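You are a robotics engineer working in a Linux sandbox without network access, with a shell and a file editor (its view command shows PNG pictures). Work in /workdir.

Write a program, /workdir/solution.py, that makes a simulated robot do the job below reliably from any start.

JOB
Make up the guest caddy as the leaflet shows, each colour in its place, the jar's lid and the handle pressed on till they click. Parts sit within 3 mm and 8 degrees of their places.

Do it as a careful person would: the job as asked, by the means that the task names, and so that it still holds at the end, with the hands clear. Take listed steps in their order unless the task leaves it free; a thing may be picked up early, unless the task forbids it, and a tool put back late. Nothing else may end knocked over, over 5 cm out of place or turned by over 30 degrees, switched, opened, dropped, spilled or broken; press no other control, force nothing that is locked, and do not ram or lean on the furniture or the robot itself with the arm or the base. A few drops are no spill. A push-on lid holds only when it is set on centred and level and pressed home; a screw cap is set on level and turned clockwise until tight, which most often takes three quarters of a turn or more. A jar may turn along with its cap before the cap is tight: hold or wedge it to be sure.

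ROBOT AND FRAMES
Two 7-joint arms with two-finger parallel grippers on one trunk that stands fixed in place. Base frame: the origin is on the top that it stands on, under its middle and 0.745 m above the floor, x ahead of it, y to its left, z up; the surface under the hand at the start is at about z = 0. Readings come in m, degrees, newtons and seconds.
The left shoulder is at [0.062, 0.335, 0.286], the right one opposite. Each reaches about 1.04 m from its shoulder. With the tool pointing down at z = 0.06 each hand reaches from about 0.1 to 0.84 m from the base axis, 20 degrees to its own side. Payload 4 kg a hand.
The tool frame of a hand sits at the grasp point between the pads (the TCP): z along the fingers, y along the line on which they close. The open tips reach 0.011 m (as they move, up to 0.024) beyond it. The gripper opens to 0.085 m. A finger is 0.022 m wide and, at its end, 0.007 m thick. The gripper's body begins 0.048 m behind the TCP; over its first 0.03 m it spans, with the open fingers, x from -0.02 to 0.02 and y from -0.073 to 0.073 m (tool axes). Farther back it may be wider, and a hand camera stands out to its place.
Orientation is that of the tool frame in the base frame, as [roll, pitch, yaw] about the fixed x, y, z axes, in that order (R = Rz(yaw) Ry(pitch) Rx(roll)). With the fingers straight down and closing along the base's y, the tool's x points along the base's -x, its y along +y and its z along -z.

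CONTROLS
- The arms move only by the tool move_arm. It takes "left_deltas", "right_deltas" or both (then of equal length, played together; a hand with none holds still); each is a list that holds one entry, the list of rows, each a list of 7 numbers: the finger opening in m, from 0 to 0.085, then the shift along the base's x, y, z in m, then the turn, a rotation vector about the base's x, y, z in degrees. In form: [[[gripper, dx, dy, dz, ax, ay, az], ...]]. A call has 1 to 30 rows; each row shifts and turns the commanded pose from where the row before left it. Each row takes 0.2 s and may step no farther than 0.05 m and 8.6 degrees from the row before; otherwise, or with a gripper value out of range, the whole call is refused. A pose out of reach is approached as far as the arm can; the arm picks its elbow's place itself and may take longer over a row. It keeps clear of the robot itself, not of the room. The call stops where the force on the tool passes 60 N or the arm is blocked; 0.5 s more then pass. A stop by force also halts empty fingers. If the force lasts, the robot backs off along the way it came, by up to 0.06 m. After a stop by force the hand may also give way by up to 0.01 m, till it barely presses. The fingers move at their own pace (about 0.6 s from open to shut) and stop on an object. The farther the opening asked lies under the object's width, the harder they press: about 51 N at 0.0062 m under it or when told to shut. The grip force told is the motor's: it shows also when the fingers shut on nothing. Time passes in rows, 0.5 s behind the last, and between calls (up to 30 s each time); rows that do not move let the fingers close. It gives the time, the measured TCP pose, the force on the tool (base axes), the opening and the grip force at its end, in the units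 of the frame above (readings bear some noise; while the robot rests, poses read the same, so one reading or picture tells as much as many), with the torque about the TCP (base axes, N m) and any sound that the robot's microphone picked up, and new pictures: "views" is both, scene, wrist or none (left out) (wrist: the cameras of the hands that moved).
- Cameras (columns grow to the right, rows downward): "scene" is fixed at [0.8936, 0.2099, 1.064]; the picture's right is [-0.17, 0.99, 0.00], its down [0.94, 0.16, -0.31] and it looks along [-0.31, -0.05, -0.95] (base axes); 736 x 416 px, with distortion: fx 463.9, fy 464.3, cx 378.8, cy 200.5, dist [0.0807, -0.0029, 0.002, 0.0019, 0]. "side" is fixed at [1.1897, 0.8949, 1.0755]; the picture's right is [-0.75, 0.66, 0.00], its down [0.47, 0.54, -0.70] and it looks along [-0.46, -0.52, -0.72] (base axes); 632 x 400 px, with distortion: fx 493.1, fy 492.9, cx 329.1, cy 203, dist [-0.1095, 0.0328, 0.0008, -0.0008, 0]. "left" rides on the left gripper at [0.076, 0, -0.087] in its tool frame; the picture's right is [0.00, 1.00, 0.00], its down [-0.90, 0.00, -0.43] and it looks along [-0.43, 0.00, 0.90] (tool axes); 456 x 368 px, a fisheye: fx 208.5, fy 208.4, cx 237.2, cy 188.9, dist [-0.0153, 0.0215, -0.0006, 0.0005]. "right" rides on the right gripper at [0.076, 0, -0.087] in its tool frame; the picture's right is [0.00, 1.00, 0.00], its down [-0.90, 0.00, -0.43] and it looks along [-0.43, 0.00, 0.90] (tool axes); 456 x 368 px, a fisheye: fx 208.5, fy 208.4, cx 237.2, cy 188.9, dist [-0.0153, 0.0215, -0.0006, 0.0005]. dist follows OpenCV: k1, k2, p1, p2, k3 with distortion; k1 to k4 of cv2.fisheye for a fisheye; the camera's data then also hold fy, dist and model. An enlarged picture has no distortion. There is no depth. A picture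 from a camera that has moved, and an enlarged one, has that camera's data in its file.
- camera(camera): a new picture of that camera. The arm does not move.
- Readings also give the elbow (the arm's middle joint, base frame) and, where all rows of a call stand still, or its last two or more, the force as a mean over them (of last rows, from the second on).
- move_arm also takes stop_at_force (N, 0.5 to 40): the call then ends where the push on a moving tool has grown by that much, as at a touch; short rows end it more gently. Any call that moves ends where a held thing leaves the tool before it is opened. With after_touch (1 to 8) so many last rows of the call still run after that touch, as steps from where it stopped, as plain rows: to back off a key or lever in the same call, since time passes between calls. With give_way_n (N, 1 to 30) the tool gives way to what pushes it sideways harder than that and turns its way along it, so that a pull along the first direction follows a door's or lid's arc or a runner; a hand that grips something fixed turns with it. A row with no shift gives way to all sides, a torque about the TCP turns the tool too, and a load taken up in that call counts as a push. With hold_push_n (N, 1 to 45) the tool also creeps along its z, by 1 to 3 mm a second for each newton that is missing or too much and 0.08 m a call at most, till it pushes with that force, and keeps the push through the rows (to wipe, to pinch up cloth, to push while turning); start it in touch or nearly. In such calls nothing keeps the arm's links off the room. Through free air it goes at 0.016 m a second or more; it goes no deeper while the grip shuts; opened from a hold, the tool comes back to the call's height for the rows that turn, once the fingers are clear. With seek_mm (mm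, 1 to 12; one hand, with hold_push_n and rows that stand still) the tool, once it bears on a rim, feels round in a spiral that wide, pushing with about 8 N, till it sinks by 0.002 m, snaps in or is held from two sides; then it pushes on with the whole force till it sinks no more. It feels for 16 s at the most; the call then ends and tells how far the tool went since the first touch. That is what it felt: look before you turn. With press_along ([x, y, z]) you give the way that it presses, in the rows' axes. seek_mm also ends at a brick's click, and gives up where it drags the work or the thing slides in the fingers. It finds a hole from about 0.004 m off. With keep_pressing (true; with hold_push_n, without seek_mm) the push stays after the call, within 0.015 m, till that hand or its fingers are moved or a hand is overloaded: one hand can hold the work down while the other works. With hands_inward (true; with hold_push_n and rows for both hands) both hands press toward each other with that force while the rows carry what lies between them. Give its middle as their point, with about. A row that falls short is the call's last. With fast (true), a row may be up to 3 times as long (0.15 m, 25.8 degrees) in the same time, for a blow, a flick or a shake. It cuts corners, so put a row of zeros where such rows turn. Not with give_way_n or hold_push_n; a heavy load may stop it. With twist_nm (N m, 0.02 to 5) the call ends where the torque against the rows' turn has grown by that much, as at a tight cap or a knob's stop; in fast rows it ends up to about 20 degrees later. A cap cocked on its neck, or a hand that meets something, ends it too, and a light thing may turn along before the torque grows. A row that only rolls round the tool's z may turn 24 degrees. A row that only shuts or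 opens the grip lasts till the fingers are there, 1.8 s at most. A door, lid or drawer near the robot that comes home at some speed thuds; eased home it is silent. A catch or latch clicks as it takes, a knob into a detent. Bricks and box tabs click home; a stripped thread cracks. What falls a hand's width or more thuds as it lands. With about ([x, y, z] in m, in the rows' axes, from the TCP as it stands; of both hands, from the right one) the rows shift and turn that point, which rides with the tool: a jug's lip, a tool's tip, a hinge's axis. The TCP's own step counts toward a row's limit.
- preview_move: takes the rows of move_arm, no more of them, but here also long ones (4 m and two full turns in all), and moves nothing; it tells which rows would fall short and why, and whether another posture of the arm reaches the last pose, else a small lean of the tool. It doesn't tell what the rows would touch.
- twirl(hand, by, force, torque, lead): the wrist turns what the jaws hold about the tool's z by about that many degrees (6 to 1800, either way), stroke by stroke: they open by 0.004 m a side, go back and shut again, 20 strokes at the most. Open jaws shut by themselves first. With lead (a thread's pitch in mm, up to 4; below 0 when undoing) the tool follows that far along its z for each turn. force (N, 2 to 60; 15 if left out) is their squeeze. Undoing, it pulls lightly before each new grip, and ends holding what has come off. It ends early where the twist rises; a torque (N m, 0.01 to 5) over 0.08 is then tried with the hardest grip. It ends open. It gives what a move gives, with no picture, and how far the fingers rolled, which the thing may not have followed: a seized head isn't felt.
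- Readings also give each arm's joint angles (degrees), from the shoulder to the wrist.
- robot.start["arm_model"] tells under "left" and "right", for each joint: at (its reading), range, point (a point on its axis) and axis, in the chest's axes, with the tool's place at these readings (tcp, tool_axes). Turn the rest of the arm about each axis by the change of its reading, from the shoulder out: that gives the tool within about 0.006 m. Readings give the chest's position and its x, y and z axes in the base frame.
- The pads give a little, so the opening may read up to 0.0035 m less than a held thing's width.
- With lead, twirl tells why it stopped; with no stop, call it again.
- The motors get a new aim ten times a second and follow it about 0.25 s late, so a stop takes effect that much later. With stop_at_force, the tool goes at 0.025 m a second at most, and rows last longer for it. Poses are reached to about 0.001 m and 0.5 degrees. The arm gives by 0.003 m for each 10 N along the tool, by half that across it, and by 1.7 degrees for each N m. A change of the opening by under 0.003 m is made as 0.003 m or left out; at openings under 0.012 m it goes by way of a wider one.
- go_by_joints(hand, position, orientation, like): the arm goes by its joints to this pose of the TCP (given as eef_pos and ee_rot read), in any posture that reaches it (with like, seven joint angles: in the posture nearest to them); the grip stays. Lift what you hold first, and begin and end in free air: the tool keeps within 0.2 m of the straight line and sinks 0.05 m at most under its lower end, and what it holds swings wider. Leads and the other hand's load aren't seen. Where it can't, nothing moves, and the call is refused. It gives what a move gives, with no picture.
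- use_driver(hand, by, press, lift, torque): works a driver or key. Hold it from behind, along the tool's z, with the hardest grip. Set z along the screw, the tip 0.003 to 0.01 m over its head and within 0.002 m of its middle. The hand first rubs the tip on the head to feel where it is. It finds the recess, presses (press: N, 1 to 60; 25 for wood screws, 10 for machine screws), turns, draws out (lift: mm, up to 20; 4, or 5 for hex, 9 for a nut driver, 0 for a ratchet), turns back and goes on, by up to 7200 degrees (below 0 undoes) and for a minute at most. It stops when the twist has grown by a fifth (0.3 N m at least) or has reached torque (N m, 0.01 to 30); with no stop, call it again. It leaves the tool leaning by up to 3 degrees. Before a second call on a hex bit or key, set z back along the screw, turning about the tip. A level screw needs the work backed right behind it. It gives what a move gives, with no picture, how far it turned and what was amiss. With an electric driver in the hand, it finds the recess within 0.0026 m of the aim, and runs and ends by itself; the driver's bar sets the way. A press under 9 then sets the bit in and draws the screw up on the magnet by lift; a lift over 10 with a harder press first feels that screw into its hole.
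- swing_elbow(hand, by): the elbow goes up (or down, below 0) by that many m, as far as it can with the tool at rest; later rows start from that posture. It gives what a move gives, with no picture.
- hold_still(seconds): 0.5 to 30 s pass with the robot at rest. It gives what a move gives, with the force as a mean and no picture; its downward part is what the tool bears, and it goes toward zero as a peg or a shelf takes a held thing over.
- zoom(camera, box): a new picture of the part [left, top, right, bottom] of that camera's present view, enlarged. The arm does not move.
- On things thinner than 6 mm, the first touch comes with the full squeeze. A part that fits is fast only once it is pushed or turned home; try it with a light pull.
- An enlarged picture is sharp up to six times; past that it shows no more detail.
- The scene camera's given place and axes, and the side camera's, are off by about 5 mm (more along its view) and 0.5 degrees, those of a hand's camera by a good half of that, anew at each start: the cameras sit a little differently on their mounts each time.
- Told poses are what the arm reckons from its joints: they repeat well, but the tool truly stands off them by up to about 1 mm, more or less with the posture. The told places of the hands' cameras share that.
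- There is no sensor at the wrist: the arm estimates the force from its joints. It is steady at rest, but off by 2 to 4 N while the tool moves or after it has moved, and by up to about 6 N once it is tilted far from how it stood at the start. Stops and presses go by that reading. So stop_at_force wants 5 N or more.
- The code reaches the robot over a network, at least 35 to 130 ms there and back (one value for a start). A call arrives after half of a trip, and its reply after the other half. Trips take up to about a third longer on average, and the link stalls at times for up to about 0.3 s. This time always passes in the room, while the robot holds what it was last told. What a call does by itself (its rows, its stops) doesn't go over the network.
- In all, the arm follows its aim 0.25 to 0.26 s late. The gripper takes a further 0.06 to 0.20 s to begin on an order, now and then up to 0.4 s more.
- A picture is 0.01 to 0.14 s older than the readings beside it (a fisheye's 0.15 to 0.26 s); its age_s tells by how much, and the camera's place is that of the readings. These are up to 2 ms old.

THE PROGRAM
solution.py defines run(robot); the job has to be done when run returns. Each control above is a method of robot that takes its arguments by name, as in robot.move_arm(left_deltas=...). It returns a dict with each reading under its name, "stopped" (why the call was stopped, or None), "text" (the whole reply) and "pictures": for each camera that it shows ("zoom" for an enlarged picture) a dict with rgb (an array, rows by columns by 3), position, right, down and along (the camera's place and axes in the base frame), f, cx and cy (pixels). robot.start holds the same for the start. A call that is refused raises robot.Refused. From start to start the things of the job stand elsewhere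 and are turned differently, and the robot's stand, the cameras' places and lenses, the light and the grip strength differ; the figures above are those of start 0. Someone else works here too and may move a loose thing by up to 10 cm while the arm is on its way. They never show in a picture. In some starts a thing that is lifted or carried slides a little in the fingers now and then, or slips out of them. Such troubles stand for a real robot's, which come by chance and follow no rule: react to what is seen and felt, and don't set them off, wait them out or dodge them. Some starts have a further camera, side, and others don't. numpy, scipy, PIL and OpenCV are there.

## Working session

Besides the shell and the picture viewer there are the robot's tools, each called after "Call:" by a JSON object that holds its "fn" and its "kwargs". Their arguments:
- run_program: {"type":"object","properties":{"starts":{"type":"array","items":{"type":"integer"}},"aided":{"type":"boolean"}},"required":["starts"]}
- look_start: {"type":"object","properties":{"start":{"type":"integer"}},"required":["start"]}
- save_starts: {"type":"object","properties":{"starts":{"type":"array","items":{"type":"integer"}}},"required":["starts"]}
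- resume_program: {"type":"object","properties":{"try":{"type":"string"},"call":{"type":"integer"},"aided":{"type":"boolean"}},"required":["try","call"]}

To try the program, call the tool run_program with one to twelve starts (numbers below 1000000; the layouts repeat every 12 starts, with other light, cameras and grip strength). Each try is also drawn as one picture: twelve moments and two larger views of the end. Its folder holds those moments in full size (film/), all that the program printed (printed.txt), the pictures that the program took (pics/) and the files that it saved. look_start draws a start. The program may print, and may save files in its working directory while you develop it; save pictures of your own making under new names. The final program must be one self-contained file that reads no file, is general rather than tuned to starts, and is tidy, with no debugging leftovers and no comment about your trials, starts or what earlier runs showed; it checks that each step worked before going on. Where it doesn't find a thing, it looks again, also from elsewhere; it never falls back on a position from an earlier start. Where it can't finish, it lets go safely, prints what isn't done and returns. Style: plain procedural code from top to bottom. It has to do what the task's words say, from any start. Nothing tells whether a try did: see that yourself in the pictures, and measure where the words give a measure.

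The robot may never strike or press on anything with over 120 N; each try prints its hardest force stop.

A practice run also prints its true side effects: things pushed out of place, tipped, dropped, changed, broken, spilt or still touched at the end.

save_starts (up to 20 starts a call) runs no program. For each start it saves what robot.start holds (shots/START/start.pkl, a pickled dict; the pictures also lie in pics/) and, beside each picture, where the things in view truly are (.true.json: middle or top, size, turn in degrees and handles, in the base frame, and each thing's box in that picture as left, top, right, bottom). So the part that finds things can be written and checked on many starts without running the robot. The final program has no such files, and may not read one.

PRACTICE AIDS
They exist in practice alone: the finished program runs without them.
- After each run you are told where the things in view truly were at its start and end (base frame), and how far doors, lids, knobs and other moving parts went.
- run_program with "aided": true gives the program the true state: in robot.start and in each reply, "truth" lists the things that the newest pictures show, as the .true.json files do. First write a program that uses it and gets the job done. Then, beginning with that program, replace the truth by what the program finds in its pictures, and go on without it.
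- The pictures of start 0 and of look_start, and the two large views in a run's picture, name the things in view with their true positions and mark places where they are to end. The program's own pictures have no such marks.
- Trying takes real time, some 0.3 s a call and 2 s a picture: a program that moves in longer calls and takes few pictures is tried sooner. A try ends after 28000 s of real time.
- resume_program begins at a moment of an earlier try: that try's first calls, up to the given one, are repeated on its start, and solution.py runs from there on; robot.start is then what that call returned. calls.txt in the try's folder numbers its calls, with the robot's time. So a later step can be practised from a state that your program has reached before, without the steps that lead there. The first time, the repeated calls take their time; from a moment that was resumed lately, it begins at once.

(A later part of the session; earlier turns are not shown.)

```bash
cd /workdir; cat src/40_plan.py
```

```text
# ---------------------------------------------------------------- choosing a grasp

# Headings of the jaws in a part's frame: closing along its x, along its y, or any way.
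ALONG_X, ALONG_Y, ANY_WAY = (90, 270), (0, 180), range(0, 360, 15)

# Ways to take a part from its top, the better first: the headings of the jaws, the width between
# them, and where the finger tips' middle lies: y and z (mm).
GRIPS = {
    "long divider": [(ALONG_X, 6, y, 13) for y in (0, -15, 15, -52, 52)],
    "short divider": [(ALONG_X, 6, s * y, z) for y, z in ((19, 13), (28, 13), (45, 20)) for s in (-1, 1)],
    "bottle block": [(*across, 0, z) for z in (22, 32, 35.5) for across in ((ALONG_X, 58), (ALONG_Y, 82))],
    "brush block": [(across, 58, 0, z) for z in (22, 32, 35.5) for across in (ALONG_X, ALONG_Y)],
    "dish": [(*across, 0, z) for z in (22, 32, 35.5) for across in ((ALONG_Y, 82), (ALONG_X, 58))],
    "bottle": [(ANY_WAY, 27, 0, 37), (ANY_WAY, 27, 0, 47), (ANY_WAY, 22, 0, 68)],
    "brush": [(ALONG_Y, 9.2, 0, 106)],
    "jar": [(ANY_WAY, 56, 0, z) for z in (32, 45.5)],
    "lid": [(ANY_WAY, 55, 0, 2.5)],
    "soap": [(*across, 0, z) for across in ((ALONG_X, 40), (ALONG_Y, 62)) for z in (7.5, 9.5)],
    "carton": [(ALONG_X, 55, 0, 50), (ALONG_X, 55, 0, 57), (ALONG_Y, 40, 0, 55)],
    "handle": [(ALONG_X, 18, 0, z) for z in (109, 115)],
}
BAR = 126

# Heights over a part's underside at which the finger tips are clear of what stands round its place (mm).
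# A part that is held lower is let go there, well inside its place, and slides the last bit.
WALLS = {"bottle block": [35.5], "brush block": [35.5], "dish": [35.5], "jar": [35.5, 45.5], "bottle": [46]}


def first_plan(plans):
    return next(filter(None, plans), None)


def symmetries(kind):
    return [frame(yaw=yaw) for yaw in range(0, 360, 15 if kind in ROUND else 360 if kind == "brush" else 180)]


def grasps(part, lean):
    """The tool's poses in the part's frame, leaning by that much to either side, each with its width and rank.

    The tool leans about the jaws' line, but about the bar on the handle.
    """
    for rank, (headings, width, y, z) in enumerate(GRIPS[part.kind]):
        z = max(z, 2.3 + 11 * np.sin(lean * DEG))
        pivot, axis = (BAR, 0) if part.kind == "handle" else (z, 1)
        for heading, side in product(headings, {lean, -lean}):
            tool = frame(0, y * MM, pivot * MM, heading) @ turned(1, 180) @ turned(axis, side)
            yield backed(tool, tip_of(width * MM) - (pivot - z) * MM), width * MM, rank


def side_grasps(part):
    """Like grasps, but from the side, for a slim part that lies: across a shaft or on a divider's edges."""
    if part.kind == "brush":
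        upward = np.degrees(np.arctan2(part.pose[2, 1], part.pose[2, 0]))
        spots = [(frame(0, 0, z * MM, upward + spin), rank + abs(spin) / 30) for rank, z in enumerate((45, 25, 62))
                 for spin in (0, -15, 15, -30, 30)]
        width, rolls, depths = 0.01, (0, 180), (0.009, 0.0037)
    elif part.kind == "handle":
        spots = [(frame(0, y * MM, 0.125, yaw), abs(y) / 80) for y in (-75, 75, -100, 100) for yaw in (0, 180)]
        width, rolls, depths = 0.008, (90, 270), (0.009, 0.005)
    else:
        end = bounds(SHAPES[part.kind])[1][1]
        spots = [(frame(yaw=yaw) @ frame(0, s * share * end, 0.017), rank) for rank, share in enumerate((0.8, 0.67, 0.55))
                 for s in (-1, 1) for yaw in (0, 180)]
        width, rolls, depths = 0.034, (90, 270), (0.009, 0.0018)
    for (spot_, rank), roll, depth in product(spots, rolls, depths):
        for lean in (0, -25, 25) if part.kind == "brush" else (0,):
            tips = spot_ @ turned(1, lean - 90) @ frame(yaw=roll)
            yield backed(tips, tip_of(width) - depth), width, rank / 2 + abs(lean) / 25 + (depth < 0.009) / 2


def upper_faces(part):
    """Frames in a compact part's middle with z upward out of one of its faces and y along a span that fits the jaws.

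    Each comes with the part's half sizes along its axes.
    """
    middle, half = bounds(SHAPES[part.kind])
    round_ = part.kind in ROUND
    upward = np.degrees(np.arctan2(part.pose[2, 1], part.pose[2, 0]))
    spins = (0,) if not round_ else (upward,) if 45 < tilt_of(part.pose) < 135 else (0, 30, 60)
    for spin, turn in product(spins, Rotation.create_group("O")):
        face, sizes = frame(*middle, spin) @ twist(np.r_[0, 0, 0, turn.as_rotvec()]), np.abs(turn.inv().apply(half))
        if (part.pose @ face)[2, 2] > 0.65 and sizes[1] < 0.0415 and not (round_ and abs(face[2, 1]) > 0.5):
            yield face, sizes


def face_grasps(face, sizes, lean):
    """Like grasps, but from that face, and no deeper than the pads are long."""
    width, (sin, cos) = np.ceil(2 * sizes[1] / MM - 0.05) * MM, np.abs(turned(2, lean)[1, :2])
    depth = min(sizes[0] * sin + sizes[2] * cos, sizes[2] / cos + 0.015)
    return [(backed(face @ turned(1, 180 + lean), tip_of(width) - min(beyond, 0.036 - depth)), width, rank / 2)
            for rank, beyond in enumerate((0.008, 0.002, -0.005))]


def clearance(tool, width, opening, points):
    """The least gap between the points and the room that the hand sweeps on its way to that pose.

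    A gap ahead of the hand counts fourfold, as the way in is watched by force.
    """
    near = np.linalg.norm(points[:, :2] - tool[:2, 3], axis=1) < 0.13 + 0.3 * np.hypot(*tool[:2, 2])
    local = carry(inverse(tool), points[near]) - (0, 0, tip_of(width) - tip_of(opening))
    least = 0.01
    for _, middle, half in gripper_shape(opening):
        gap = np.abs(local - middle) - half
        gap[:, 2] = 4 * (local[:, 2] - middle[2] - half[2])
        corners = carry(tool, middle + CORNERS * half + (0, 0, tip_of(width) - tip_of(opening)))
        least = min(least, gap.max(1).min(initial=1), 4 * (corners[:, 2].min() - ground_under(corners.mean(0))))
    return least


def ease(hand, tool, width, opening, points):
    """How well the hand can work at a pose: above 0 if it can, and higher with room and reach to spare."""
    wound = abs(wrist_turn(hand, tool) + 180)
    if tool[2, 2] > -0.6 or wound > 160 or not (reaches(hand, tool) and reaches(hand, raised(tool, 0.06))):
        return -1.0
    gap = min(clearance(tool, width, opening, points) / MM, (leaflet_gap(hand, tool) - 0.055) / MM / 4)
    if gap < 0.3:
        return -1.0
    return 3 + min(gap, 5) - max(0, stretch(hand, tool) - 0.6) * 10 - max(0, wound - 110) / 60 - wound / 1000


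def release_opening(width):
    return float(np.clip(width + 5 * MM, 0.013, OPEN))


def failures(part, hand, tool):
    """How often that hand has failed with the part at about that pose."""
    return sum(hand == other and np.abs(step_between(tool, pose) / (MM, MM, MM, 1, 1, 1)).max() < 6 for other, pose in part.failed)


def ways_to_take(part, pose, choices, hands):
    """Those of the grasps with which one of the hands can take the part at that pose."""
    points, ways = obstacles(part), []
    for hand in hands:
        for grasp, width, rank in choices:
            for opening in (min(OPEN, width + 13 * MM), min(OPEN, width + 6 * MM)):
                taking = ease(hand, pose @ grasp, width, opening, points)
                if taking > 0:
                    ways.append(SimpleNamespace(part=part, pose=pose, hand=hand, grasp=grasp, width=width, opening=opening,
                                                rank=rank + 1.5 * failures(part, hand, pose @ grasp),
                                                taking=taking + 150 * (opening - width)))
    return ways


def best_plan(ways, goals, purpose):
    """The best pair of a way to take a part and a goal to put it at, or None."""
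    points, best, known = ways and obstacles(ways[0].part, True), None, {}
    for way in ways:
        tips = carry(way.grasp, (0, 0, tip_of(way.width)))[2]
        for goal, wall in product(goals, WALLS.get(way.part.kind, [0]) if purpose == "place" else [0]):
            slide = max(0, wall * MM - tips)
            tool = raised(goal @ way.grasp, slide)
            key = (way.hand, way.width, *np.rint(tool[:3].ravel() * 5000).astype(int))
            if key not in known:
                known[key] = ease(way.hand, tool, way.width, release_opening(way.width), points)
                known[key] /= 1 + failures(way.part, way.hand, tool)
            merit = min(way.taking, known[key] + 2) + 0.3 * (way.taking + known[key]) - way.rank - 30 * slide
            merit += (way.hand == state.working) / 2 - np.linalg.norm(turn_between(way.pose, goal)) / 150
            if known[key] > 0 and (not best or merit > best.merit):
                best = SimpleNamespace(**vars(way), goal=goal, slide=slide, merit=merit, purpose=purpose)
    return best


def goal_of(part):
    """Where a part is to be, given where the thing that takes it is."""
    if not part.host:
        return state.tray @ part.place
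    return (part.host.pose if part.host.done else goal_of(part.host)) @ part.place


def direct_plan(part, pose, hands=HANDS):
    """A way to bring the part straight to its place. The handle is taken aslant, or its bar hides its legs from the camera."""
    goals = [goal_of(part) @ turn for turn in symmetries(part.kind)]
    leans = (15, 30, 45, 0) if part.kind == "handle" else (0,)
    return first_plan(best_plan(ways_to_take(part, pose, list(grasps(part, lean)), hands), goals, "place") for lean in leans)


def free_spots(part, attitude=np.eye(4)):
    """Poses for the part on the mat with room round them, the best first and well apart."""
    near, rest = cKDTree(obstacles(part, True)[:, :2]), lying(part.kind, attitude)
    x, y = np.meshgrid(np.arange(-0.11, 0.13, 0.02), np.arange(-0.38, 0.39, 0.02))
    half = box_round(SHAPES[part.kind], rest, 0).max(0)
    footprint = np.stack(np.meshgrid(np.linspace(-1, 1, 11), np.linspace(-1, 1, 11), 0), -1).reshape(-1, 3) * half
    spots = []
    for yaw in (0,) if part.kind in ROUND and tilt_of(attitude) < 45 else (0, 90, 45, 135):
        points = np.c_[x.ravel(), y.ravel(), 0 * x.ravel()][:, None] + carry(frame(yaw=yaw), footprint)
        on_mat = (np.abs(points[..., :2] - (0.005, 0)) < (0.143, 0.404)).all(2)
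        in_tray = (np.abs(points[..., :2]) < (0.08, 0.14)).all(2)
        room = near.query(carry(state.tray, points)[..., :2])[0].min(1) * (on_mat & ~in_tray).all(1)
        spots += [(min(r, 0.04) - 0.03 * np.hypot(a, b) - 0.2 * max(0, a - 0.06), a, b, yaw) for r, a, b in zip(room, x.flat, y.flat) if r > 0.01]
    chosen = []
    for _, a, b, yaw in sorted(spots, reverse=True):
        if all(np.hypot(a - other[0], b - other[1]) > 0.035 or yaw != other[3] for other in chosen):
            chosen.append((a, b, 0, yaw))
    return [state.tray @ frame(*spot_) @ rest for spot_ in chosen]


def rests(part):
    """Poses in which the part can be left standing: in its own stand, or free on the mat if it stands by itself."""
    stand = [] if part.stand is None else [part.stand]
    return stand if part.kind in ("brush", "handle") else stand + free_spots(part)


def rest_plan(ways, rest):
    kind = "bottle" if ways[0].part.kind == "brush" else ways[0].part.kind
    return best_plan(ways, [rest @ turn for turn in symmetries(kind)], "rest")


def ferry_plan(part, hands=HANDS):
    """A way to stand the part upright where a hand can take it from to its place."""
    places = [rest for rest in rests(part) if np.linalg.norm((rest - part.pose)[:3, 3]) > 0.01 or tilt_of(part.pose) > 10]
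    for lean in (0, 15, 30, 45)[part.kind == "handle":]:
        ways = sorted(ways_to_take(part, part.pose, list(grasps(part, lean)), hands), key=lambda way: way.rank - way.taking)
        within = [rest for rest in places if any(stretch(way.hand, raised(rest, 0.1) @ turned(1, 180)) < 0.85 for way in ways)]
        for rest in within[:60]:
            plan = rest_plan(ways[:40], rest)
            if plan and plan.merit > 5 and direct_plan(part, plan.goal):
                return plan
    return None


def offering_way(hand, part, grasp, inward):
    """The poses by which a hand turns from pointing down till it holds the part upright out to the other, or None.

    It ends pointing that many degrees inward from straight ahead.
    """
    side = np.sign(SHOULDER[hand][1])
    tool = frame(yaw=-side * inward - np.degrees(np.arctan2(grasp[1, 2], grasp[0, 2]))) @ grasp
    tool[:3, 3] = 0.42, -0.12 * side, max(0.29, 0.37 - sum(bounds(SHAPES[part.kind]))[2] + grasp[2, 3])
    down = Rotation.align_vectors([-UP], [tool[:3, 2]])[0].as_rotvec(degrees=True)
    poses = [stepped(tool, share * np.r_[0, 0.15 * side, 0, down]) for share in np.linspace(1, 0, 10)]
    return poses if all(reaches(hand, pose) and leaflet_gap(hand, pose) > 0.075 for pose in poses) else None


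def taking_over_plan(part):
    """How the working hand can take the part from the other one. A divider is set down, to be taken afresh."""
    taker = [state.working]
    return "divider" in part.kind and ferry_plan(part, taker) or direct_plan(part, part.pose, taker)


def supposing(part, working, planner, **changes):
    """What the planner would make of the part after those changes, with that hand at work."""
    before = vars(part).copy(), state.working
    vars(part).update(changes)
    state.working = working
    plan = planner(part)
    vars(part).update(before[0])
    state.working = before[1]
    return plan


def side_ways(part):
    """The ways to take a slim part that lies, the better first."""
    ways = ways_to_take(part, part.pose, list(side_grasps(part)), HANDS)
    return sorted(ways, key=lambda way: way.rank - way.taking + 3 * (way.hand == placing_hand(part)))


def offer_plan(part):
    """A way to take a slim part that lies, so that the other hand can then take it from its top."""
    for way, inward in product(side_ways(part)[:8], (90, 110, 70)):
        poses, in_hand = offering_way(way.hand, part, way.grasp, inward), inverse(way.grasp)
        if poses and supposing(part, other_hand(way.hand), taking_over_plan, hand=way.hand, width=way.width,
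                               in_hand=in_hand, pose=poses[-1] @ in_hand):
            return SimpleNamespace(**vars(way), merit=way.taking, purpose="offer", inward=inward)
    return None


def either_way(part, rest):
    """A resting pose, and the same turned end for end."""
    middle = frame(*carry(rest, bounds(SHAPES[part.kind])[0]))
    return [middle @ frame(yaw=yaw) @ inverse(middle) @ rest for yaw in (0, 180)]


def turning_plan(part):
    """A way to turn a tipped compact part round, or roll it over, so that it can then be stood upright.

    Failing that, any such move, after which the part lies free.
    """
    moves, fallback = [], None
    for (face, sizes), lean in product(upper_faces(part), (0, 25, -25, 45, -45)):
        ways = ways_to_take(part, part.pose, face_grasps(face, sizes, lean), HANDS)
        for roll in (0, -2 * lean)[:bool(ways) * (1 + (abs(lean) == 45))]:
            attitude = turned(1, roll) @ inverse(face)
            merit = max(way.taking - way.rank for way in ways) - abs(lean) / 20 - 20 * (tilt_of(attitude) > 135)
            moves.append((merit, ways, attitude))
    for _, ways, attitude in sorted(moves, key=lambda move: -move[0])[:12]:
        for goal in (goal for spot_ in free_spots(part, attitude)[:16] for goal in either_way(part, spot_)):
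            plan = best_plan(ways, [goal], "rest")
            if plan and plan.merit > 5:
                fallback = fallback or plan
                next_ways = ways_to_take(part, goal, list(grasps(part, 45)), HANDS)
                if any(way.taking > 5 for way in next_ways) and supposing(part, plan.hand, ferry_plan, pose=goal):
                    return plan
    return fallback


def laying_plan(part):
    """A way to lay a slim part where the hand that is not to place it can take it up for the other."""
    for way in side_ways(part)[:3]:
        attitude = turned(1, 180) @ inverse(way.grasp)
        giver = other_hand(placing_hand(part))
        spots = [spot_ for spot_ in free_spots(part, attitude) if stretch(giver, frame(*spot_[:2, 3]) @ turned(1, 180)) < 0.66]
        for spot_ in spots[:12]:
            plan = best_plan([way], either_way(part, spot_), "rest")
            if plan and supposing(part, giver, offer_plan, pose=plan.goal):
                return plan
    return None


def placing_hand(part):
    return min(HANDS, key=lambda hand: np.linalg.norm(goal_of(part)[:3, 3] - SHOULDER[hand]))


def own_plan(part):
    """The next move with the part itself toward its place, the simplest first."""
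    plan = direct_plan(part, part.pose) or ferry_plan(part)
    if part.kind in STANDS:
        return plan or offer_plan(part) or laying_plan(part)
    return plan or turning_plan(part)


def clearing_plan(part):
    """A neighbour that stands in the way of taking the part, and a way to stand it elsewhere."""
    loose = [other for other in state.parts if other is not part and other.pose is not None and not other.done]
    for other in sorted(loose, key=lambda other: np.linalg.norm(middle_of(other) - middle_of(part)))[:4]:
        plan = supposing(other, state.working, lambda _: own_plan(part), pose=None) and ferry_plan(other)
        if plan:
            return plan
    return None
```

```bash
cd /workdir; cat src/45_look.py src/50_job.py | head -c 29000
```

```text
# ---------------------------------------------------------------- keeping track of the parts

def look_closely(part, *doubts):
    """Measures a part with the working hand's camera. Returns whether it is about where it was thought."""
    mark, pose = examine(part, part.pose, state.working, *doubts)
    part.pose, part.sure = (pose, True) if mark > SEEN else (part.pose, False)
    return part.sure


def view_from_above(point, radius, turn, ahead):
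    """Takes the working hand over a point and gives its camera's view of what lies round it."""
    hand = state.working
    state.opening[hand] = OPEN
    travel(hand, viewing_pose(hand, point, 0.12 + 0.7 * radius, turn, ahead))
    pause(hand)
    return look_at(hand, np.r_[point[:2], 0.04] + CORNERS * (radius, radius, 0.02))


def look_after(part, *doubts):
    """Measures a part that the hand has just left. It looks across a divider, whose height and slope don't show edge on."""
    hand, point = state.working, middle_of(part)
    if "divider" not in part.kind or tilt_of(part.pose) > 30:
        return look_closely(part, *doubts)
    turns = (yaw_of(part.pose) - bearing(hand, point) + 90) % 180 - np.array([450, 270, 90])
    turn = min(turns[(turns > -325) & (turns < -35)], key=lambda turn: abs(turn - wrist_turn(hand, tool_pose(hand))))
    travel(hand, viewing_pose(hand, point, 0.11, turn, 0))
    pause(hand)
    view = look_at(hand, box_round(SHAPES[part.kind], part.pose, 0.016))
    sunk = raised(part.pose, ground_under(point) - lowest(SHAPES[part.kind], part.pose))
    mark, pose = best_of(judge(part, pose, [view], doubt) for pose in (part.pose, sunk)
                         for doubt in ((1.5, 1.5, 2, 1, 1, 1), (4, 4, 12, 7, 7, 2)))
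    part.pose, part.sure = (pose, True) if mark > SEEN else (part.pose, False)
    return part.sure


def look_round(part, point):
    """Searches for the part near a point: from above, and unless it plainly stands there, from three sides.

    Returns a mark and the likeliest pose.
    """
    distance = {hand: np.linalg.norm(point - SHOULDER[hand]) - 0.15 * (hand == state.working) for hand in HANDS}
    use(min(HANDS, key=distance.get))
    hand, middle = state.working, carry(inverse(state.tray), point)[:2]
    turn = np.clip(wrist_turn(hand, tool_pose(hand)), -320, -40)
    view = view_from_above(point, 0.13, turn, 0.045)
    guesses = [pose for pose in (part.stand, goal_of(part)) if pose is not None]
    best = best_of(examine(part, pose, hand, (4, 4, 4, 3, 3, 20 if part.kind == "brush" else 4))
                   for pose in guesses if np.linalg.norm(pose[:2, 3] - point[:2]) < 0.05)
    if best[0] < SURE:
        best = best_of([best, search(part, [view], middle - 0.13, middle + 0.13)])
    if best[0] > SURE and tilt_of(best[1]) < 10:
        return best
    shape, findings = SHAPES[part.kind], []
    centre = frame(*bounds(shape)[0])
    point = point if best[0] < SEEN or np.linalg.norm((best[1] @ centre)[:2, 3] - point[:2]) < 0.04 else ((best[1] @ centre)[:3, 3] + point) / 2
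    turns = sorted((-60, -180, -300), reverse=turn > -180)
    views = [view_from_above(point, 0.06 + bounds(shape)[1].max(), turn, -0.015) for turn in turns]
    dump('round', part, views, point, best)
    for rough in mould(part, views, point) + ([best[1]] if best[0] > 0.4 else []):
        mark, pose = judge(part, rough, views, (7, 7, 9, 12, 12, 12))
        flips = [pose @ centre @ turned(axis, 180) @ inverse(centre) for axis in range(3) if mark > 0.45]
        findings += [judge(part, flip, views, (3, 3, 3, 4, 4, 4)) for flip in [pose] + flips]
    return best_of((mark + rightness(part, pose, views), pose) for mark, pose in findings)


def find_again(part):
    """Looks for a part that is not where it was: nearby first, then all over, from one camera after another."""
    mark, pose = (0.0, None) if part.pose is None else look_round(part, middle_of(part))
    if mark < 0.7:
        use(None)
        far_mark, far_pose = search(part, far_views(*TABLE), *TABLE)
        if far_mark > SURE and tilt_of(far_pose) < 10:
            mark, pose = far_mark, far_pose
        elif far_mark > 0.45:
            mark, pose = best_of([(mark, pose), look_round(part, carry(far_pose, bounds(SHAPES[part.kind])[0]))])
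    for x, y in ((x, y) for y in (0.36, 0.18, 0, -0.18, -0.36) for x in (-0.09, 0.08)):
        if mark < SEEN:
            mark, pose = look_round(part, carry(state.tray, (x, y, 0)))
    part.pose, part.sure = pose if mark > SEEN else None, True
    note('find_again', part.name, mark, part.pose is not None and step_between(np.eye(4), inverse(state.tray) @ part.pose) / (MM, MM, MM, 1, 1, 1))


def notice_moves(without):
    """Follows up the loose parts that someone has moved. Returns whether there were any."""
    hand, moved = state.working, False
    cameras = [far_views(*TABLE), [look(hand)]]
    for part in state.parts:
        if part is without or part.done or part.pose is None or part.stand is not None:
            continue
        corners = box_round(SHAPES[part.kind], part.pose, -0.004)
        seeing = [views for views in cameras if np.any([in_sight(view, corners) for view in views], 0).mean() > 0.7]
        if not seeing or any(judge(part, part.pose, views, (4, 4, 2, 0, 0, 3))[0] > 0.7 for views in seeing):
            continue
        middle = carry(inverse(state.tray), middle_of(part))[:2]
        mark, pose = best_of(search(part, views, middle - 0.12, middle + 0.12, [np.eye(4)]) for views in cameras)
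        note('  doubted', part.name, mark, pose is not None and step_between(part.pose, pose) / (MM, MM, MM, 1, 1, 1))
        if mark > 0.72 and np.abs(box_round(SHAPES[part.kind], pose, 0).mean(0) - corners.mean(0)).max() > 0.005:
            part.pose, moved = pose, True
    return moved


def showing(shape, pose, view, cover):
    """How many points of a model's outline the view shows."""
    points = carry(pose, outline(shape, carry(inverse(pose), view.pose[:3, 3]), 3 * MM)[0])
    return 1 + in_sight(view, points, [(shape, pose), *cover]).sum()


def measure_in_hand(part):
    """Measures how the part sits between the pads, where it may have slid, rolled or swung. Returns by how many degrees."""
    hand, shape = part.hand, SHAPES[part.kind]
    tool = tool_pose(hand)
    pivot, cover, before = tool @ frame(z=tip_of(part.width) - 0.009), models_near(tool, part), tool @ part.in_hand
    view, roll, rolls = look_at(hand, box_round(shape, before, 0.012)), 1.8, (0,)
    if part.kind == "handle":
        pivot[:3, 3], roll, rolls = carry(before, (0, 0, BAR * MM)), 7, (0, -15, 15)
    pose, support = fit(shape, before, [view], (3, 2, 3, roll, 3, 1.5), pivot, cover)
    for turn in rolls:
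        if support < (0.8 if turn else 0.88):
            slid = fit(shape, pivot @ turned(0, turn) @ inverse(pivot) @ before, [view], (3, 2, 20, roll, 6, 1.5), pivot, cover)
            pose, support = slid if slid[1] > support + 0.08 else (pose, support)
    if support < 0.7:
        view = look_at(hand, pivot[:3, 3] + CORNERS * bounds(shape)[1].max() * 1.3)
        for turn in (0, -22, 22, -45, 45, -68, 68, -90, 90):
            swung, mark = fit(shape, pivot @ turned(1, turn) @ inverse(pivot) @ before, [view], (8, 2, 20, roll, 14, 2), pivot, cover)
            mark *= min(1, showing(shape, swung, view, cover) / showing(shape, before, view, cover)) ** 0.3
            pose, support = (swung, mark) if mark > max(support + 0.08, 0.74) else (pose, support)
    if support > SEEN:
        part.in_hand = inverse(tool) @ pose
    return np.linalg.norm(turn_between(before, tool @ part.in_hand))


def shift_mat(move):
    """Takes it that the mat has been dragged, and with it the tray and all that stands on either."""
    state.tray, state.drag = move @ state.tray, move @ state.drag
    for part in state.parts:
        part.pose = part.pose if part.pose is None or part.hand else move @ part.pose
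        part.stand = part.stand if part.stand is None else move @ part.stand


def measure_hosts(part):
    """Measures the tray, and the part that takes this one, with the working hand's camera."""
    hand, host, shape = state.working, part.host, SHAPES["tray"]
    load = [(SHAPES[part.kind], tool_pose(hand) @ part.in_hand)] if part.hand else []
    view = look_at(hand, box_round(shape, state.tray, 0.004))
    pose, support = fit(shape, state.tray, [view], (3.5, 3.5, 1.5, 0.3, 0.3, 0.7), cover=standing_models()[1:] + load)
    if support > SEEN:
        state.tray = pose
    else:
        pose, support, _ = see_tray(hand, load)
        note('mat?', support, step_between(state.tray, pose) / (MM, MM, MM, 1, 1, 1))
        if support > 0.45:
            shift_mat(frame(*pose[:2, 3], MAT_Z, yaw_of(pose)) @ inverse(state.tray))
    if host:
        shape, cover = SHAPES[host.kind], standing_models(host) + load
        view = look_at(hand, box_round(shape, host.pose, 0.004))
        fits = [fit(shape, guess, [view], (3.5, 3.5, 1.5, 0.3, 0.3, 1.5), cover=cover) for guess in (host.pose, goal_of(host))]
        pose, support = max(fits, key=lambda found: found[1])
        host.pose = pose if support > SEEN else host.pose


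def centring(part):
    """A small shift of the aim, by which a part that goes into a loose block nudges that toward its cell's middle."""
    if not part.host or part.kind == "lid":
        return np.eye(4)
    return frame(*np.clip((goal_of(part.host) - part.host.pose)[:2, 3], -0.8 * MM, 0.8 * MM))


def in_place(part, proud, aside=2.6):
    """Whether the part was seen at its place, standing at most so many mm too high and to the side."""
    if part.pose is None or part.hand or not part.sure:
        return False
    middle = frame(*bounds(SHAPES[part.kind])[0])
    misses = [step_between(goal_of(part) @ turn @ middle, part.pose @ middle) for turn in symmetries(part.kind)]
    return any(np.abs(miss[:2]).max() < aside * MM and -3 * MM < miss[2] < proud * MM
               and np.linalg.norm(miss[3:]) < (9 if part.kind in ROUND else 6) for miss in misses)


def off_centre(part):
    """How many mm a part that has play in what takes it lies from its aim, measured from straight above."""
    hand, point = state.working, middle_of(part)
    travel(hand, viewing_pose(hand, point, 0.15, np.clip(wrist_turn(hand, tool_pose(hand)), -320, -40), 0.065))
    pause(hand)
    look_closely(part, (4, 4, 1, 1, 1, 3))
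    measure_hosts(part)
    return np.linalg.norm((part.pose - centring(part) @ goal_of(part))[:2, 3]) / MM


# ---------------------------------------------------------------- taking and putting

# How far the jaws are told to close under a part's width (mm); cartons and soap bear less.
SQUEEZE = {"carton": 1.45, "soap": 2, "bottle": 3.5}
# How far above its place a part's underside is when it is just clear of what takes it (mm).
ENTRY = {"long divider": 26, "short divider": 34, "bottle block": 34, "brush block": 34, "dish": 34, "bottle": 44,
         "brush": 44, "jar": 44, "lid": 8, "soap": 6, "carton": 70, "handle": 28}
# How far under its place a part is told to go, where that differs from a light touch (mm).
BEYOND = {"handle": 8, "carton": -0.6}
CLICKS = ("lid", "handle")
TRIES = 14


def overhang(part, tool, opening):
    """How far the part reaches up between the fingers, from their tips."""
    return tip_of(opening) - carry(inverse(tool) @ part.pose, frame_points(SHAPES[part.kind]))[:, 2].min()


def feels(hand, part):
    return width_of(hand) > 2.5 * MM and state.now[hand + "_finger_force"] > (0.8 if part.kind == "carton" else 3)


def close_on(hand, part, width):
    """Shuts the jaws on the part. A carton is only just squeezed, and more only if it is not felt."""
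    for more in np.arange(0, 3.1, 0.5) if part.kind == "carton" else [0]:
        if more:
            set_opening(hand, width + 4 * MM)
        set_opening(hand, width - (SQUEEZE.get(part.kind, 7) + more) * MM)
        note('grip', width_of(hand) / MM, state.now[hand + '_finger_force'])
        if feels(hand, part):
            return -4.5 * MM < width_of(hand) - width < 1.5 * MM
    return False


def grip(plan):
    """Measures the part from close by and shuts the jaws on it. Returns whether the hand has it."""
    hand, part = plan.hand, plan.part
    use(hand)
    planned = part.pose @ plan.grasp
    over = overhang(part, planned, plan.width)
    state.opening[hand] = plan.opening
    travel(hand, backed(planned, over + 0.035))
    pause(hand)
    moved = not part.hand and notice_moves(part)
    if not look_closely(part, (6, 6, 3, 1.5, 1.5, 25 if part.kind == "brush" else 4), (25, 25, 4, 3, 3, 20)):
        return False
    if part.stand is not None and np.linalg.norm((part.pose - part.stand)[:3, 3]) < 0.006 and tilt_of(part.pose) < 3:
        part.stand = frame(*part.pose[:2, 3], MAT_Z, yaw_of(part.pose))
    grasp = part.pose @ plan.grasp
    if moved or np.abs(step_between(planned, grasp) / (4 * MM, 4 * MM, 4 * MM, 4, 4, 4)).max() > 1:
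        return False
    follow(hand, [backed(grasp, over + 0.008)])
    if not settle(hand, backed(grasp, over + 0.008), 0.4):
        part.failed.append((hand, grasp))
        return False
    creep(hand, grasp[:3, 3] - tool_pose(hand)[:3, 3], 7)
    miss = step_between(np.eye(4), inverse(grasp) @ tool_pose(hand))
    if miss[2] < -2.5 * MM or not close_on(hand, part, plan.width):
        part.failed.append((hand, grasp))
        set_opening(hand, plan.opening)
        draw(hand, -(over + 0.02) * grasp[:3, 2])
        part.sure = False
        return False
    part.hand, part.width = hand, plan.width
    part.in_hand = inverse(plan.grasp @ stepped(np.eye(4), miss * (1, 0, 1, 0, 1, 0)))
    part.pose = tool_pose(hand) @ part.in_hand
    return True


def still_held(part):
    """Whether the hand still has the part; if not, it is taken to lie somewhere under the hand."""
    if part.hand and not feels(part.hand, part):
        part.pose, part.hand, part.sure = tool_pose(part.hand) @ part.in_hand, None, False
        note('LOST', part.name, step_between(np.eye(4), inverse(state.tray) @ part.pose) / (MM, MM, MM, 1, 1, 1))
    return part.hand is not None


def let_go(part, slide=0.0):
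    """Opens the jaws, draws the hand off the part and measures where that has come to stand."""
    hand, tool = part.hand, tool_pose(part.hand)
    part.pose, part.hand = raised(tool @ part.in_hand, -slide), None
    set_opening(hand, release_opening(part.width))
    draw(hand, -(overhang(part, tool, part.width) + slide + 0.03) * tool[:3, 2])
    pause(hand)
    look_after(part, (1.2, 1.2, 1.2, 1, 1, 1), (4, 4, 8, 3, 3, 4))


def put(plan):
    """Brings the held part over the plan's goal, lines it up by sight and lowers it. It stays in the hand if that fails."""
    hand, part, goal, final = plan.hand, plan.part, plan.goal, plan.purpose == "place"
    turn = inverse(goal_of(part)) @ goal
    entry = ENTRY[part.kind] * MM if final else 0.03 if part.stand is not None else 0.008
    travel(hand, raised(goal @ inverse(part.in_hand), entry + 0.022))
    for attempt in range(3):
        pause(hand)
        if not still_held(part) or measure_in_hand(part) > 14:
            return
        if final:
            measure_hosts(part)
            goal = (np.eye(4) if attempt else centring(part)) @ goal_of(part) @ turn
        tool = goal @ inverse(part.in_hand)
        slide = plan.slide and max(0, (goal @ plan.grasp - tool)[2, 3] + plan.slide)
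        beyond = BEYOND.get(part.kind, max(0, 1.8 - slide / MM)) * MM - slide
        if not settle(hand, raised(tool, entry + 0.008), 0.25 if entry > 0.01 or final else 0.8):
            part.failed.append((hand, tool))
            return
        creep(hand, -UP * (tool_pose(hand)[2, 3] - tool[2, 3] + beyond), 7 if final else 5)
        short = tool_pose(hand)[2, 3] - tool[2, 3] - slide
        if final and "divider" in part.kind and 0.8 * MM < short < 16.3 * MM:
            note('put', part.name, 'short', short / MM)
            creep(hand, -UP * (short + 5 * MM), 16)
            short = np.clip(tool_pose(hand)[2, 3] - tool[2, 3], -MM, 0)
        note('put', part.name, 'short', short / MM, 'slide', slide / MM, 'off', step_between(tool, tool_pose(hand)) / (MM, MM, MM, 1, 1, 1), state.now[hand + '_force'])
        if not still_held(part):
            return
        if -6 * MM < short < (9 if part.kind in CLICKS or attempt or not final else 5) * MM:
            return let_go(part, slide)
        draw(hand, UP * (entry + 0.015 - slide - short))


def put_aside(part):
    """Gets the held part out of the hand: upright on a rest if it can, else as it hangs, down onto free mat."""
    hand = part.hand
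    for _ in range(2):
        way = SimpleNamespace(part=part, pose=tool_pose(hand) @ part.in_hand, hand=hand, grasp=inverse(part.in_hand),
                              width=part.width, rank=0, taking=10)
        plan = first_plan(rest_plan([way], rest) for rest in rests(part))
        if plan:
            put(plan)
        if not part.hand:
            return
    tools = [pointing_down(*spot_[:2, 3], 0.16, bearing(hand, spot_[:3, 3]) - 180) for spot_ in free_spots(part)]
    tools = [tool for tool in tools if reaches(hand, tool)]
    if tools:
        travel(hand, tools[0])
    creep(hand, -UP * min(0.3, tool_pose(hand)[2, 3] - MAT_Z - tip_of(part.width) - 2 * MM), 5)
    let_go(part)


def hand_over(part, inward):
    """Holds the part out upright for the other hand, which takes it from above. Returns that hand's plan, or None."""
    giver, taker = part.hand, other_hand(part.hand)
    pause(giver)
    measure_in_hand(part)
    way = offering_way(giver, part, inverse(part.in_hand), inward)
    if not way:
        return None
    travel(giver, way[0])
    follow(giver, way[1:])
    pause(giver)
    if still_held(part):
        measure_in_hand(part)
        part.pose = tool_pose(giver) @ part.in_hand
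    for _ in range(4):
        if not still_held(part):
            break
        use(taker)
        plan = taking_over_plan(part)
        note('plan over', plan and (plan.purpose, plan.merit, plan.grasp[:3, 3]))
        if plan and grip(plan):
            set_opening(giver, width_of(giver) + 0.02)
            draw(giver, -0.05 * way[-1][:3, 2])
            backs = np.linspace((0, 0.1, 0), (0, 0.2, 0.06), len(way)) * (1, np.sign(SHOULDER[giver][1]), 1)
            follow(giver, [frame(*back) @ pose for back, pose in zip(backs, way[::-1])])
            state.working = giver
            use(taker)
            return plan
        part.in_hand = inverse(tool_pose(giver)) @ part.pose
    if state.working == taker:
        travel(taker, parking_pose(taker))
    state.working = giver
    follow(giver, way[::-1])
    return None


def carry_out(plan):
    """Takes the plan's part and puts it where the plan says. The hand is empty afterward."""
    part = plan.part
    if not grip(plan):
        return
    state.clicks = 0
    draw(plan.hand, 0.04 * UP)
    if still_held(part) and plan.purpose == "offer":
        plan = hand_over(part, plan.inward)
    if still_held(part) and plan:
        put(plan)
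    if still_held(part):
        put_aside(part)


def press_home(part):
    """Presses on the part's middle with shut fingers, harder and harder, till it clicks or bottoms out.

    The arm yields outward as it pushes, so each step takes that back, and it leaves the way it came.
    Returns how far above its place the part was felt to stand at the end.
    """
    hand = state.working
    height = sum(bounds(SHAPES[part.kind]))[2]
    top = carry(part.pose, (0, 0, height))
    tool = pointing_down(*top[:2], top[2] + tip_of(0), yaw_of(tool_pose(hand)))
    state.opening[hand] = 0
    follow(hand, [raised(tool, 0.03)])
    pause(hand)
    settle(hand, raised(tool, 0.008), 0.5)
    idle = np.array(state.now[hand + "_force"])
    creep(hand, -0.012 * UP, 5)
    outward = np.array([np.cos(bearing(hand, top) * DEG), np.sin(bearing(hand, top) * DEG)])
    steps = []
    while len(steps) < 22:
        force = state.now[hand + "_force"] - idle
        note('press', force, step_between(tool, tool_pose(hand)) / (MM, MM, MM, 1, 1, 1), state.clicks)
        if force[2] > (30 if part.kind not in CLICKS else 8 if state.clicks else 52):
            break
        back = top[:2] - tool_pose(hand)[:2, 3] + 0.15 * MM * force[:2] - 0.8 * MM * outward
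        steps.append(np.r_[np.clip(back, -2.5 * MM, 2.5 * MM), -2.2 * MM, 0, 0, 0])
        if send(hand, [steps[-1], np.zeros(6)]):
            break
    proud = carry(tool_pose(hand), (0, 0, tip_of(0)))[2] - height - goal_of(part)[2, 3]
    note('felt proud', proud / MM)
    send(hand, [-step for step in steps[::-1]] + [np.r_[0.005 * UP, 0, 0, 0]] * 5)
    set_opening(hand, OPEN)
    look_after(part, (3, 3, 4, 2, 2, 1), (3, 3, 16, 4, 4, 1))
    return proud


def seat(part, attempt):
    """Presses home a part that sits at its place and needs it. Returns whether the part is now as it should be."""
    if part.kind in CLICKS:
        if in_place(part, 8):
            press_home(part)
            return state.clicks > 0
        return False
    if "divider" in part.kind:
        return in_place(part, 2) or in_place(part, 16) and press_home(part) < 1.5 * MM and in_place(part, 8)
    if part.kind == "soap":
        return in_place(part, 5, 3.5) and off_centre(part) < 1.4 + 0.2 * attempt and in_place(part, 5, 3)
    return in_place(part, 5)


def do_step(part):
    """Puts one part in its place; where it takes that, by way of a rest or after clearing a neighbour."""
    for attempt in range(TRIES):
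        for other in state.parts:
            if not other.sure or other is part and part.pose is None:
                find_again(other)
        if part.pose is None:
            raise Stuck(f"the {part.name} was not found")
        if not seat(part, attempt):
            plan = own_plan(part) or clearing_plan(part)
            if not plan:
                raise Stuck(f"there is no way to take the {part.name}")
            note('plan', plan.part.name, plan.purpose, plan.hand, plan.width, plan.opening, plan.merit)
            carry_out(plan)
            continue
        goal = goal_of(part)
        askew = 0 if part.kind in ROUND else (yaw_of(part.pose) - yaw_of(goal) + 90) % 180 - 90
        note('PLACE', part.name, True, step_between(goal, part.pose)[:3] / MM, 'in tray', (inverse(state.tray) @ part.pose)[:3, 3] / MM)
        part.pose = frame(*part.pose[:2, 3], goal[2, 3], yaw_of(goal) + askew)
        part.done = part.sure = True
        return
    raise Stuck(f"the {part.name} does not go into its place")


# ---------------------------------------------------------------- the job

def list_parts():
    """The parts in the leaflet's order, each with its place in the tray or in the part that takes it."""
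    parts = {}
    for name, kind, colour, host, x, y, z, yaw in (
            ("long divider", "long divider", "pine", None, 0, 0, FLOOR, 0),
            ("left short divider", "short divider", "pine", None, 0, -33, FLOOR, 90),
            ("right short divider", "short divider", "pine", None, 0, 33, FLOOR, 90),
            ("left bottle block", "bottle block", "brown", None, -33.5, -78.5, FLOOR, 0),
            ("right bottle block", "bottle block", "brown", None, -33.5, 78.5, FLOOR, 0),
            ("toothbrush block", "brush block", "slate", None, -33.5, 0, FLOOR, 0),
            ("soap dish", "dish", "white", None, 33.5, -78.5, FLOOR, 0),
            ("green bottle", "bottle", "green", "left bottle block", 0, -20.55, 0, 0),
            ("yellow bottle", "bottle", "yellow", "left bottle block", 0, 20.55, 0, 0),
            ("blue bottle", "bottle", "blue", "right bottle block", 0, -20.55, 0, 0),
            ("pink bottle", "bottle", "pink", "right bottle block", 0, 20.55, 0, 0),
            ("teal toothbrush", "brush", "teal", "toothbrush block", 0, -15, 0, 0),
            ("red toothbrush", "brush", "red", "toothbrush block", 0, 15, 0, 0),
            ("jar", "jar", "mint", None, 33.5, 0, FLOOR, 0),
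            ("soap", "soap", "lavender", "soap dish", 0, 0, 38, 0),
            ("jar's lid", "lid", "bamboo", "jar", 0, 0, 52.3, 0),
            ("orange carton", "carton", "orange", None, 33.5, 57.8, FLOOR, 0),
            ("white carton", "carton", "white", None, 33.5, 99.2, FLOOR, 0),
            ("handle", "handle", "bamboo", None, 0, 0, 8, 0)):
        parts[name] = SimpleNamespace(name=name, kind=kind, colour=colour, host=parts.get(host), pose=None, stand=None,
                                      hand=None, sure=True, done=False, failed=[], place=frame(x * MM, y * MM, z * MM, yaw))
    return list(parts.values())


def begin(robot):
    state.robot, state.now, state.working, state.clicks = robot, dict(robot.start), None, 0
    state.opening = {hand: OPEN for hand in HANDS}
    state.mount = {camera: np.eye(4) for camera in robot.start["pictures"]}
    state.seat = {hand: inverse(tool_pose(hand)) @ told_pose(robot.start["pictures"][hand]) for hand in HANDS}
    state.mat_tints, state.least_height, state.drag = {}, 0.16, np.eye(4)
    state.parts = list_parts()


def survey():
    """Parks the hands, finds the tray, trues the cameras on it and finds the parts."""
    for hand in HANDS:
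        unwind(hand)
    state.tray = spot_tray(look("scene"))[0]
    seen = see_tray("scene")[0]
    state.tray = frame(*seen[:2, 3], MAT_Z, yaw_of(seen))
    for hand in HANDS[::-1]:
        use(hand)
        if not any(true_hand_camera(hand) for _ in range(3)):
            raise Stuck("the tray was not found")
    use(None)
    if not any(true_fixed_camera("scene") for _ in range(3)):
        raise Stuck("the scene camera does not show the tray")
    views = far_views(*TABLE)
    for part in state.parts[-1:] + state.parts[:-1]:
        mark, pose = search(part, views, *TABLE)
        part.pose = pose if mark > SEEN else None
        note('found', part.name, mark, part.pose is not None and (inverse(state.tray) @ part.pose)[:3, 3] / MM)
    for part in state.parts:
        if part.pose is None:
            find_again(part)
    for kind in ("short divider", "bottle block"):
        first, second = [part for part in state.parts if part.kind == kind]
        if first.pose is not None and second.pose is not None and (inverse(state.tray) @ (first.pose - second.pose))[1, 3] > 0:
            first.pose, second.pose = second.pose, first.pose
    for part in state.parts:
        if part.kind in STANDS and part.pose is not None and tilt_of(part.pose) < 10:
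            part.stand = frame(*part.pose[:2, 3], MAT_Z, yaw_of(part.pose))
    state.least_height = MAT_Z + 0.02


def look_over():
    """Looks again at the parts that a knock could have shifted in their places, and marks those to be done again."""
    for part in state.parts:
        if part.done and part.kind in ("brush", "soap", "carton"):
            if not look_closely(part, (2, 2, 2, 2, 2, 3), (6, 6, 6, 8, 8, 20)):
                find_again(part)
            part.done = in_place(part, 5, 3.2)
            note('over', part.name, part.done)


def run(robot):
    begin(robot)
    try:
        survey()
        for part in state.parts[:-1]:
            do_step(part)
        use(placing_hand(state.parts[-1]))
        view_from_above(state.tray[:3, 3], 0.15, -180, 0.03)
        look_over()
        for part in state.parts:
            if not part.done:
                do_step(part)
    except (Stuck, robot.Refused) as trouble:
        print("Stopped:", trouble)
        print("Not done:", ", ".join(part.name for part in state.parts if not part.done))
    for part in filter(None, map(load_of, HANDS)):
        with suppress(Stuck, robot.Refused):
            use(part.hand)
            put_aside(part)
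    with suppress(Stuck, robot.Refused):
        use(None)
```

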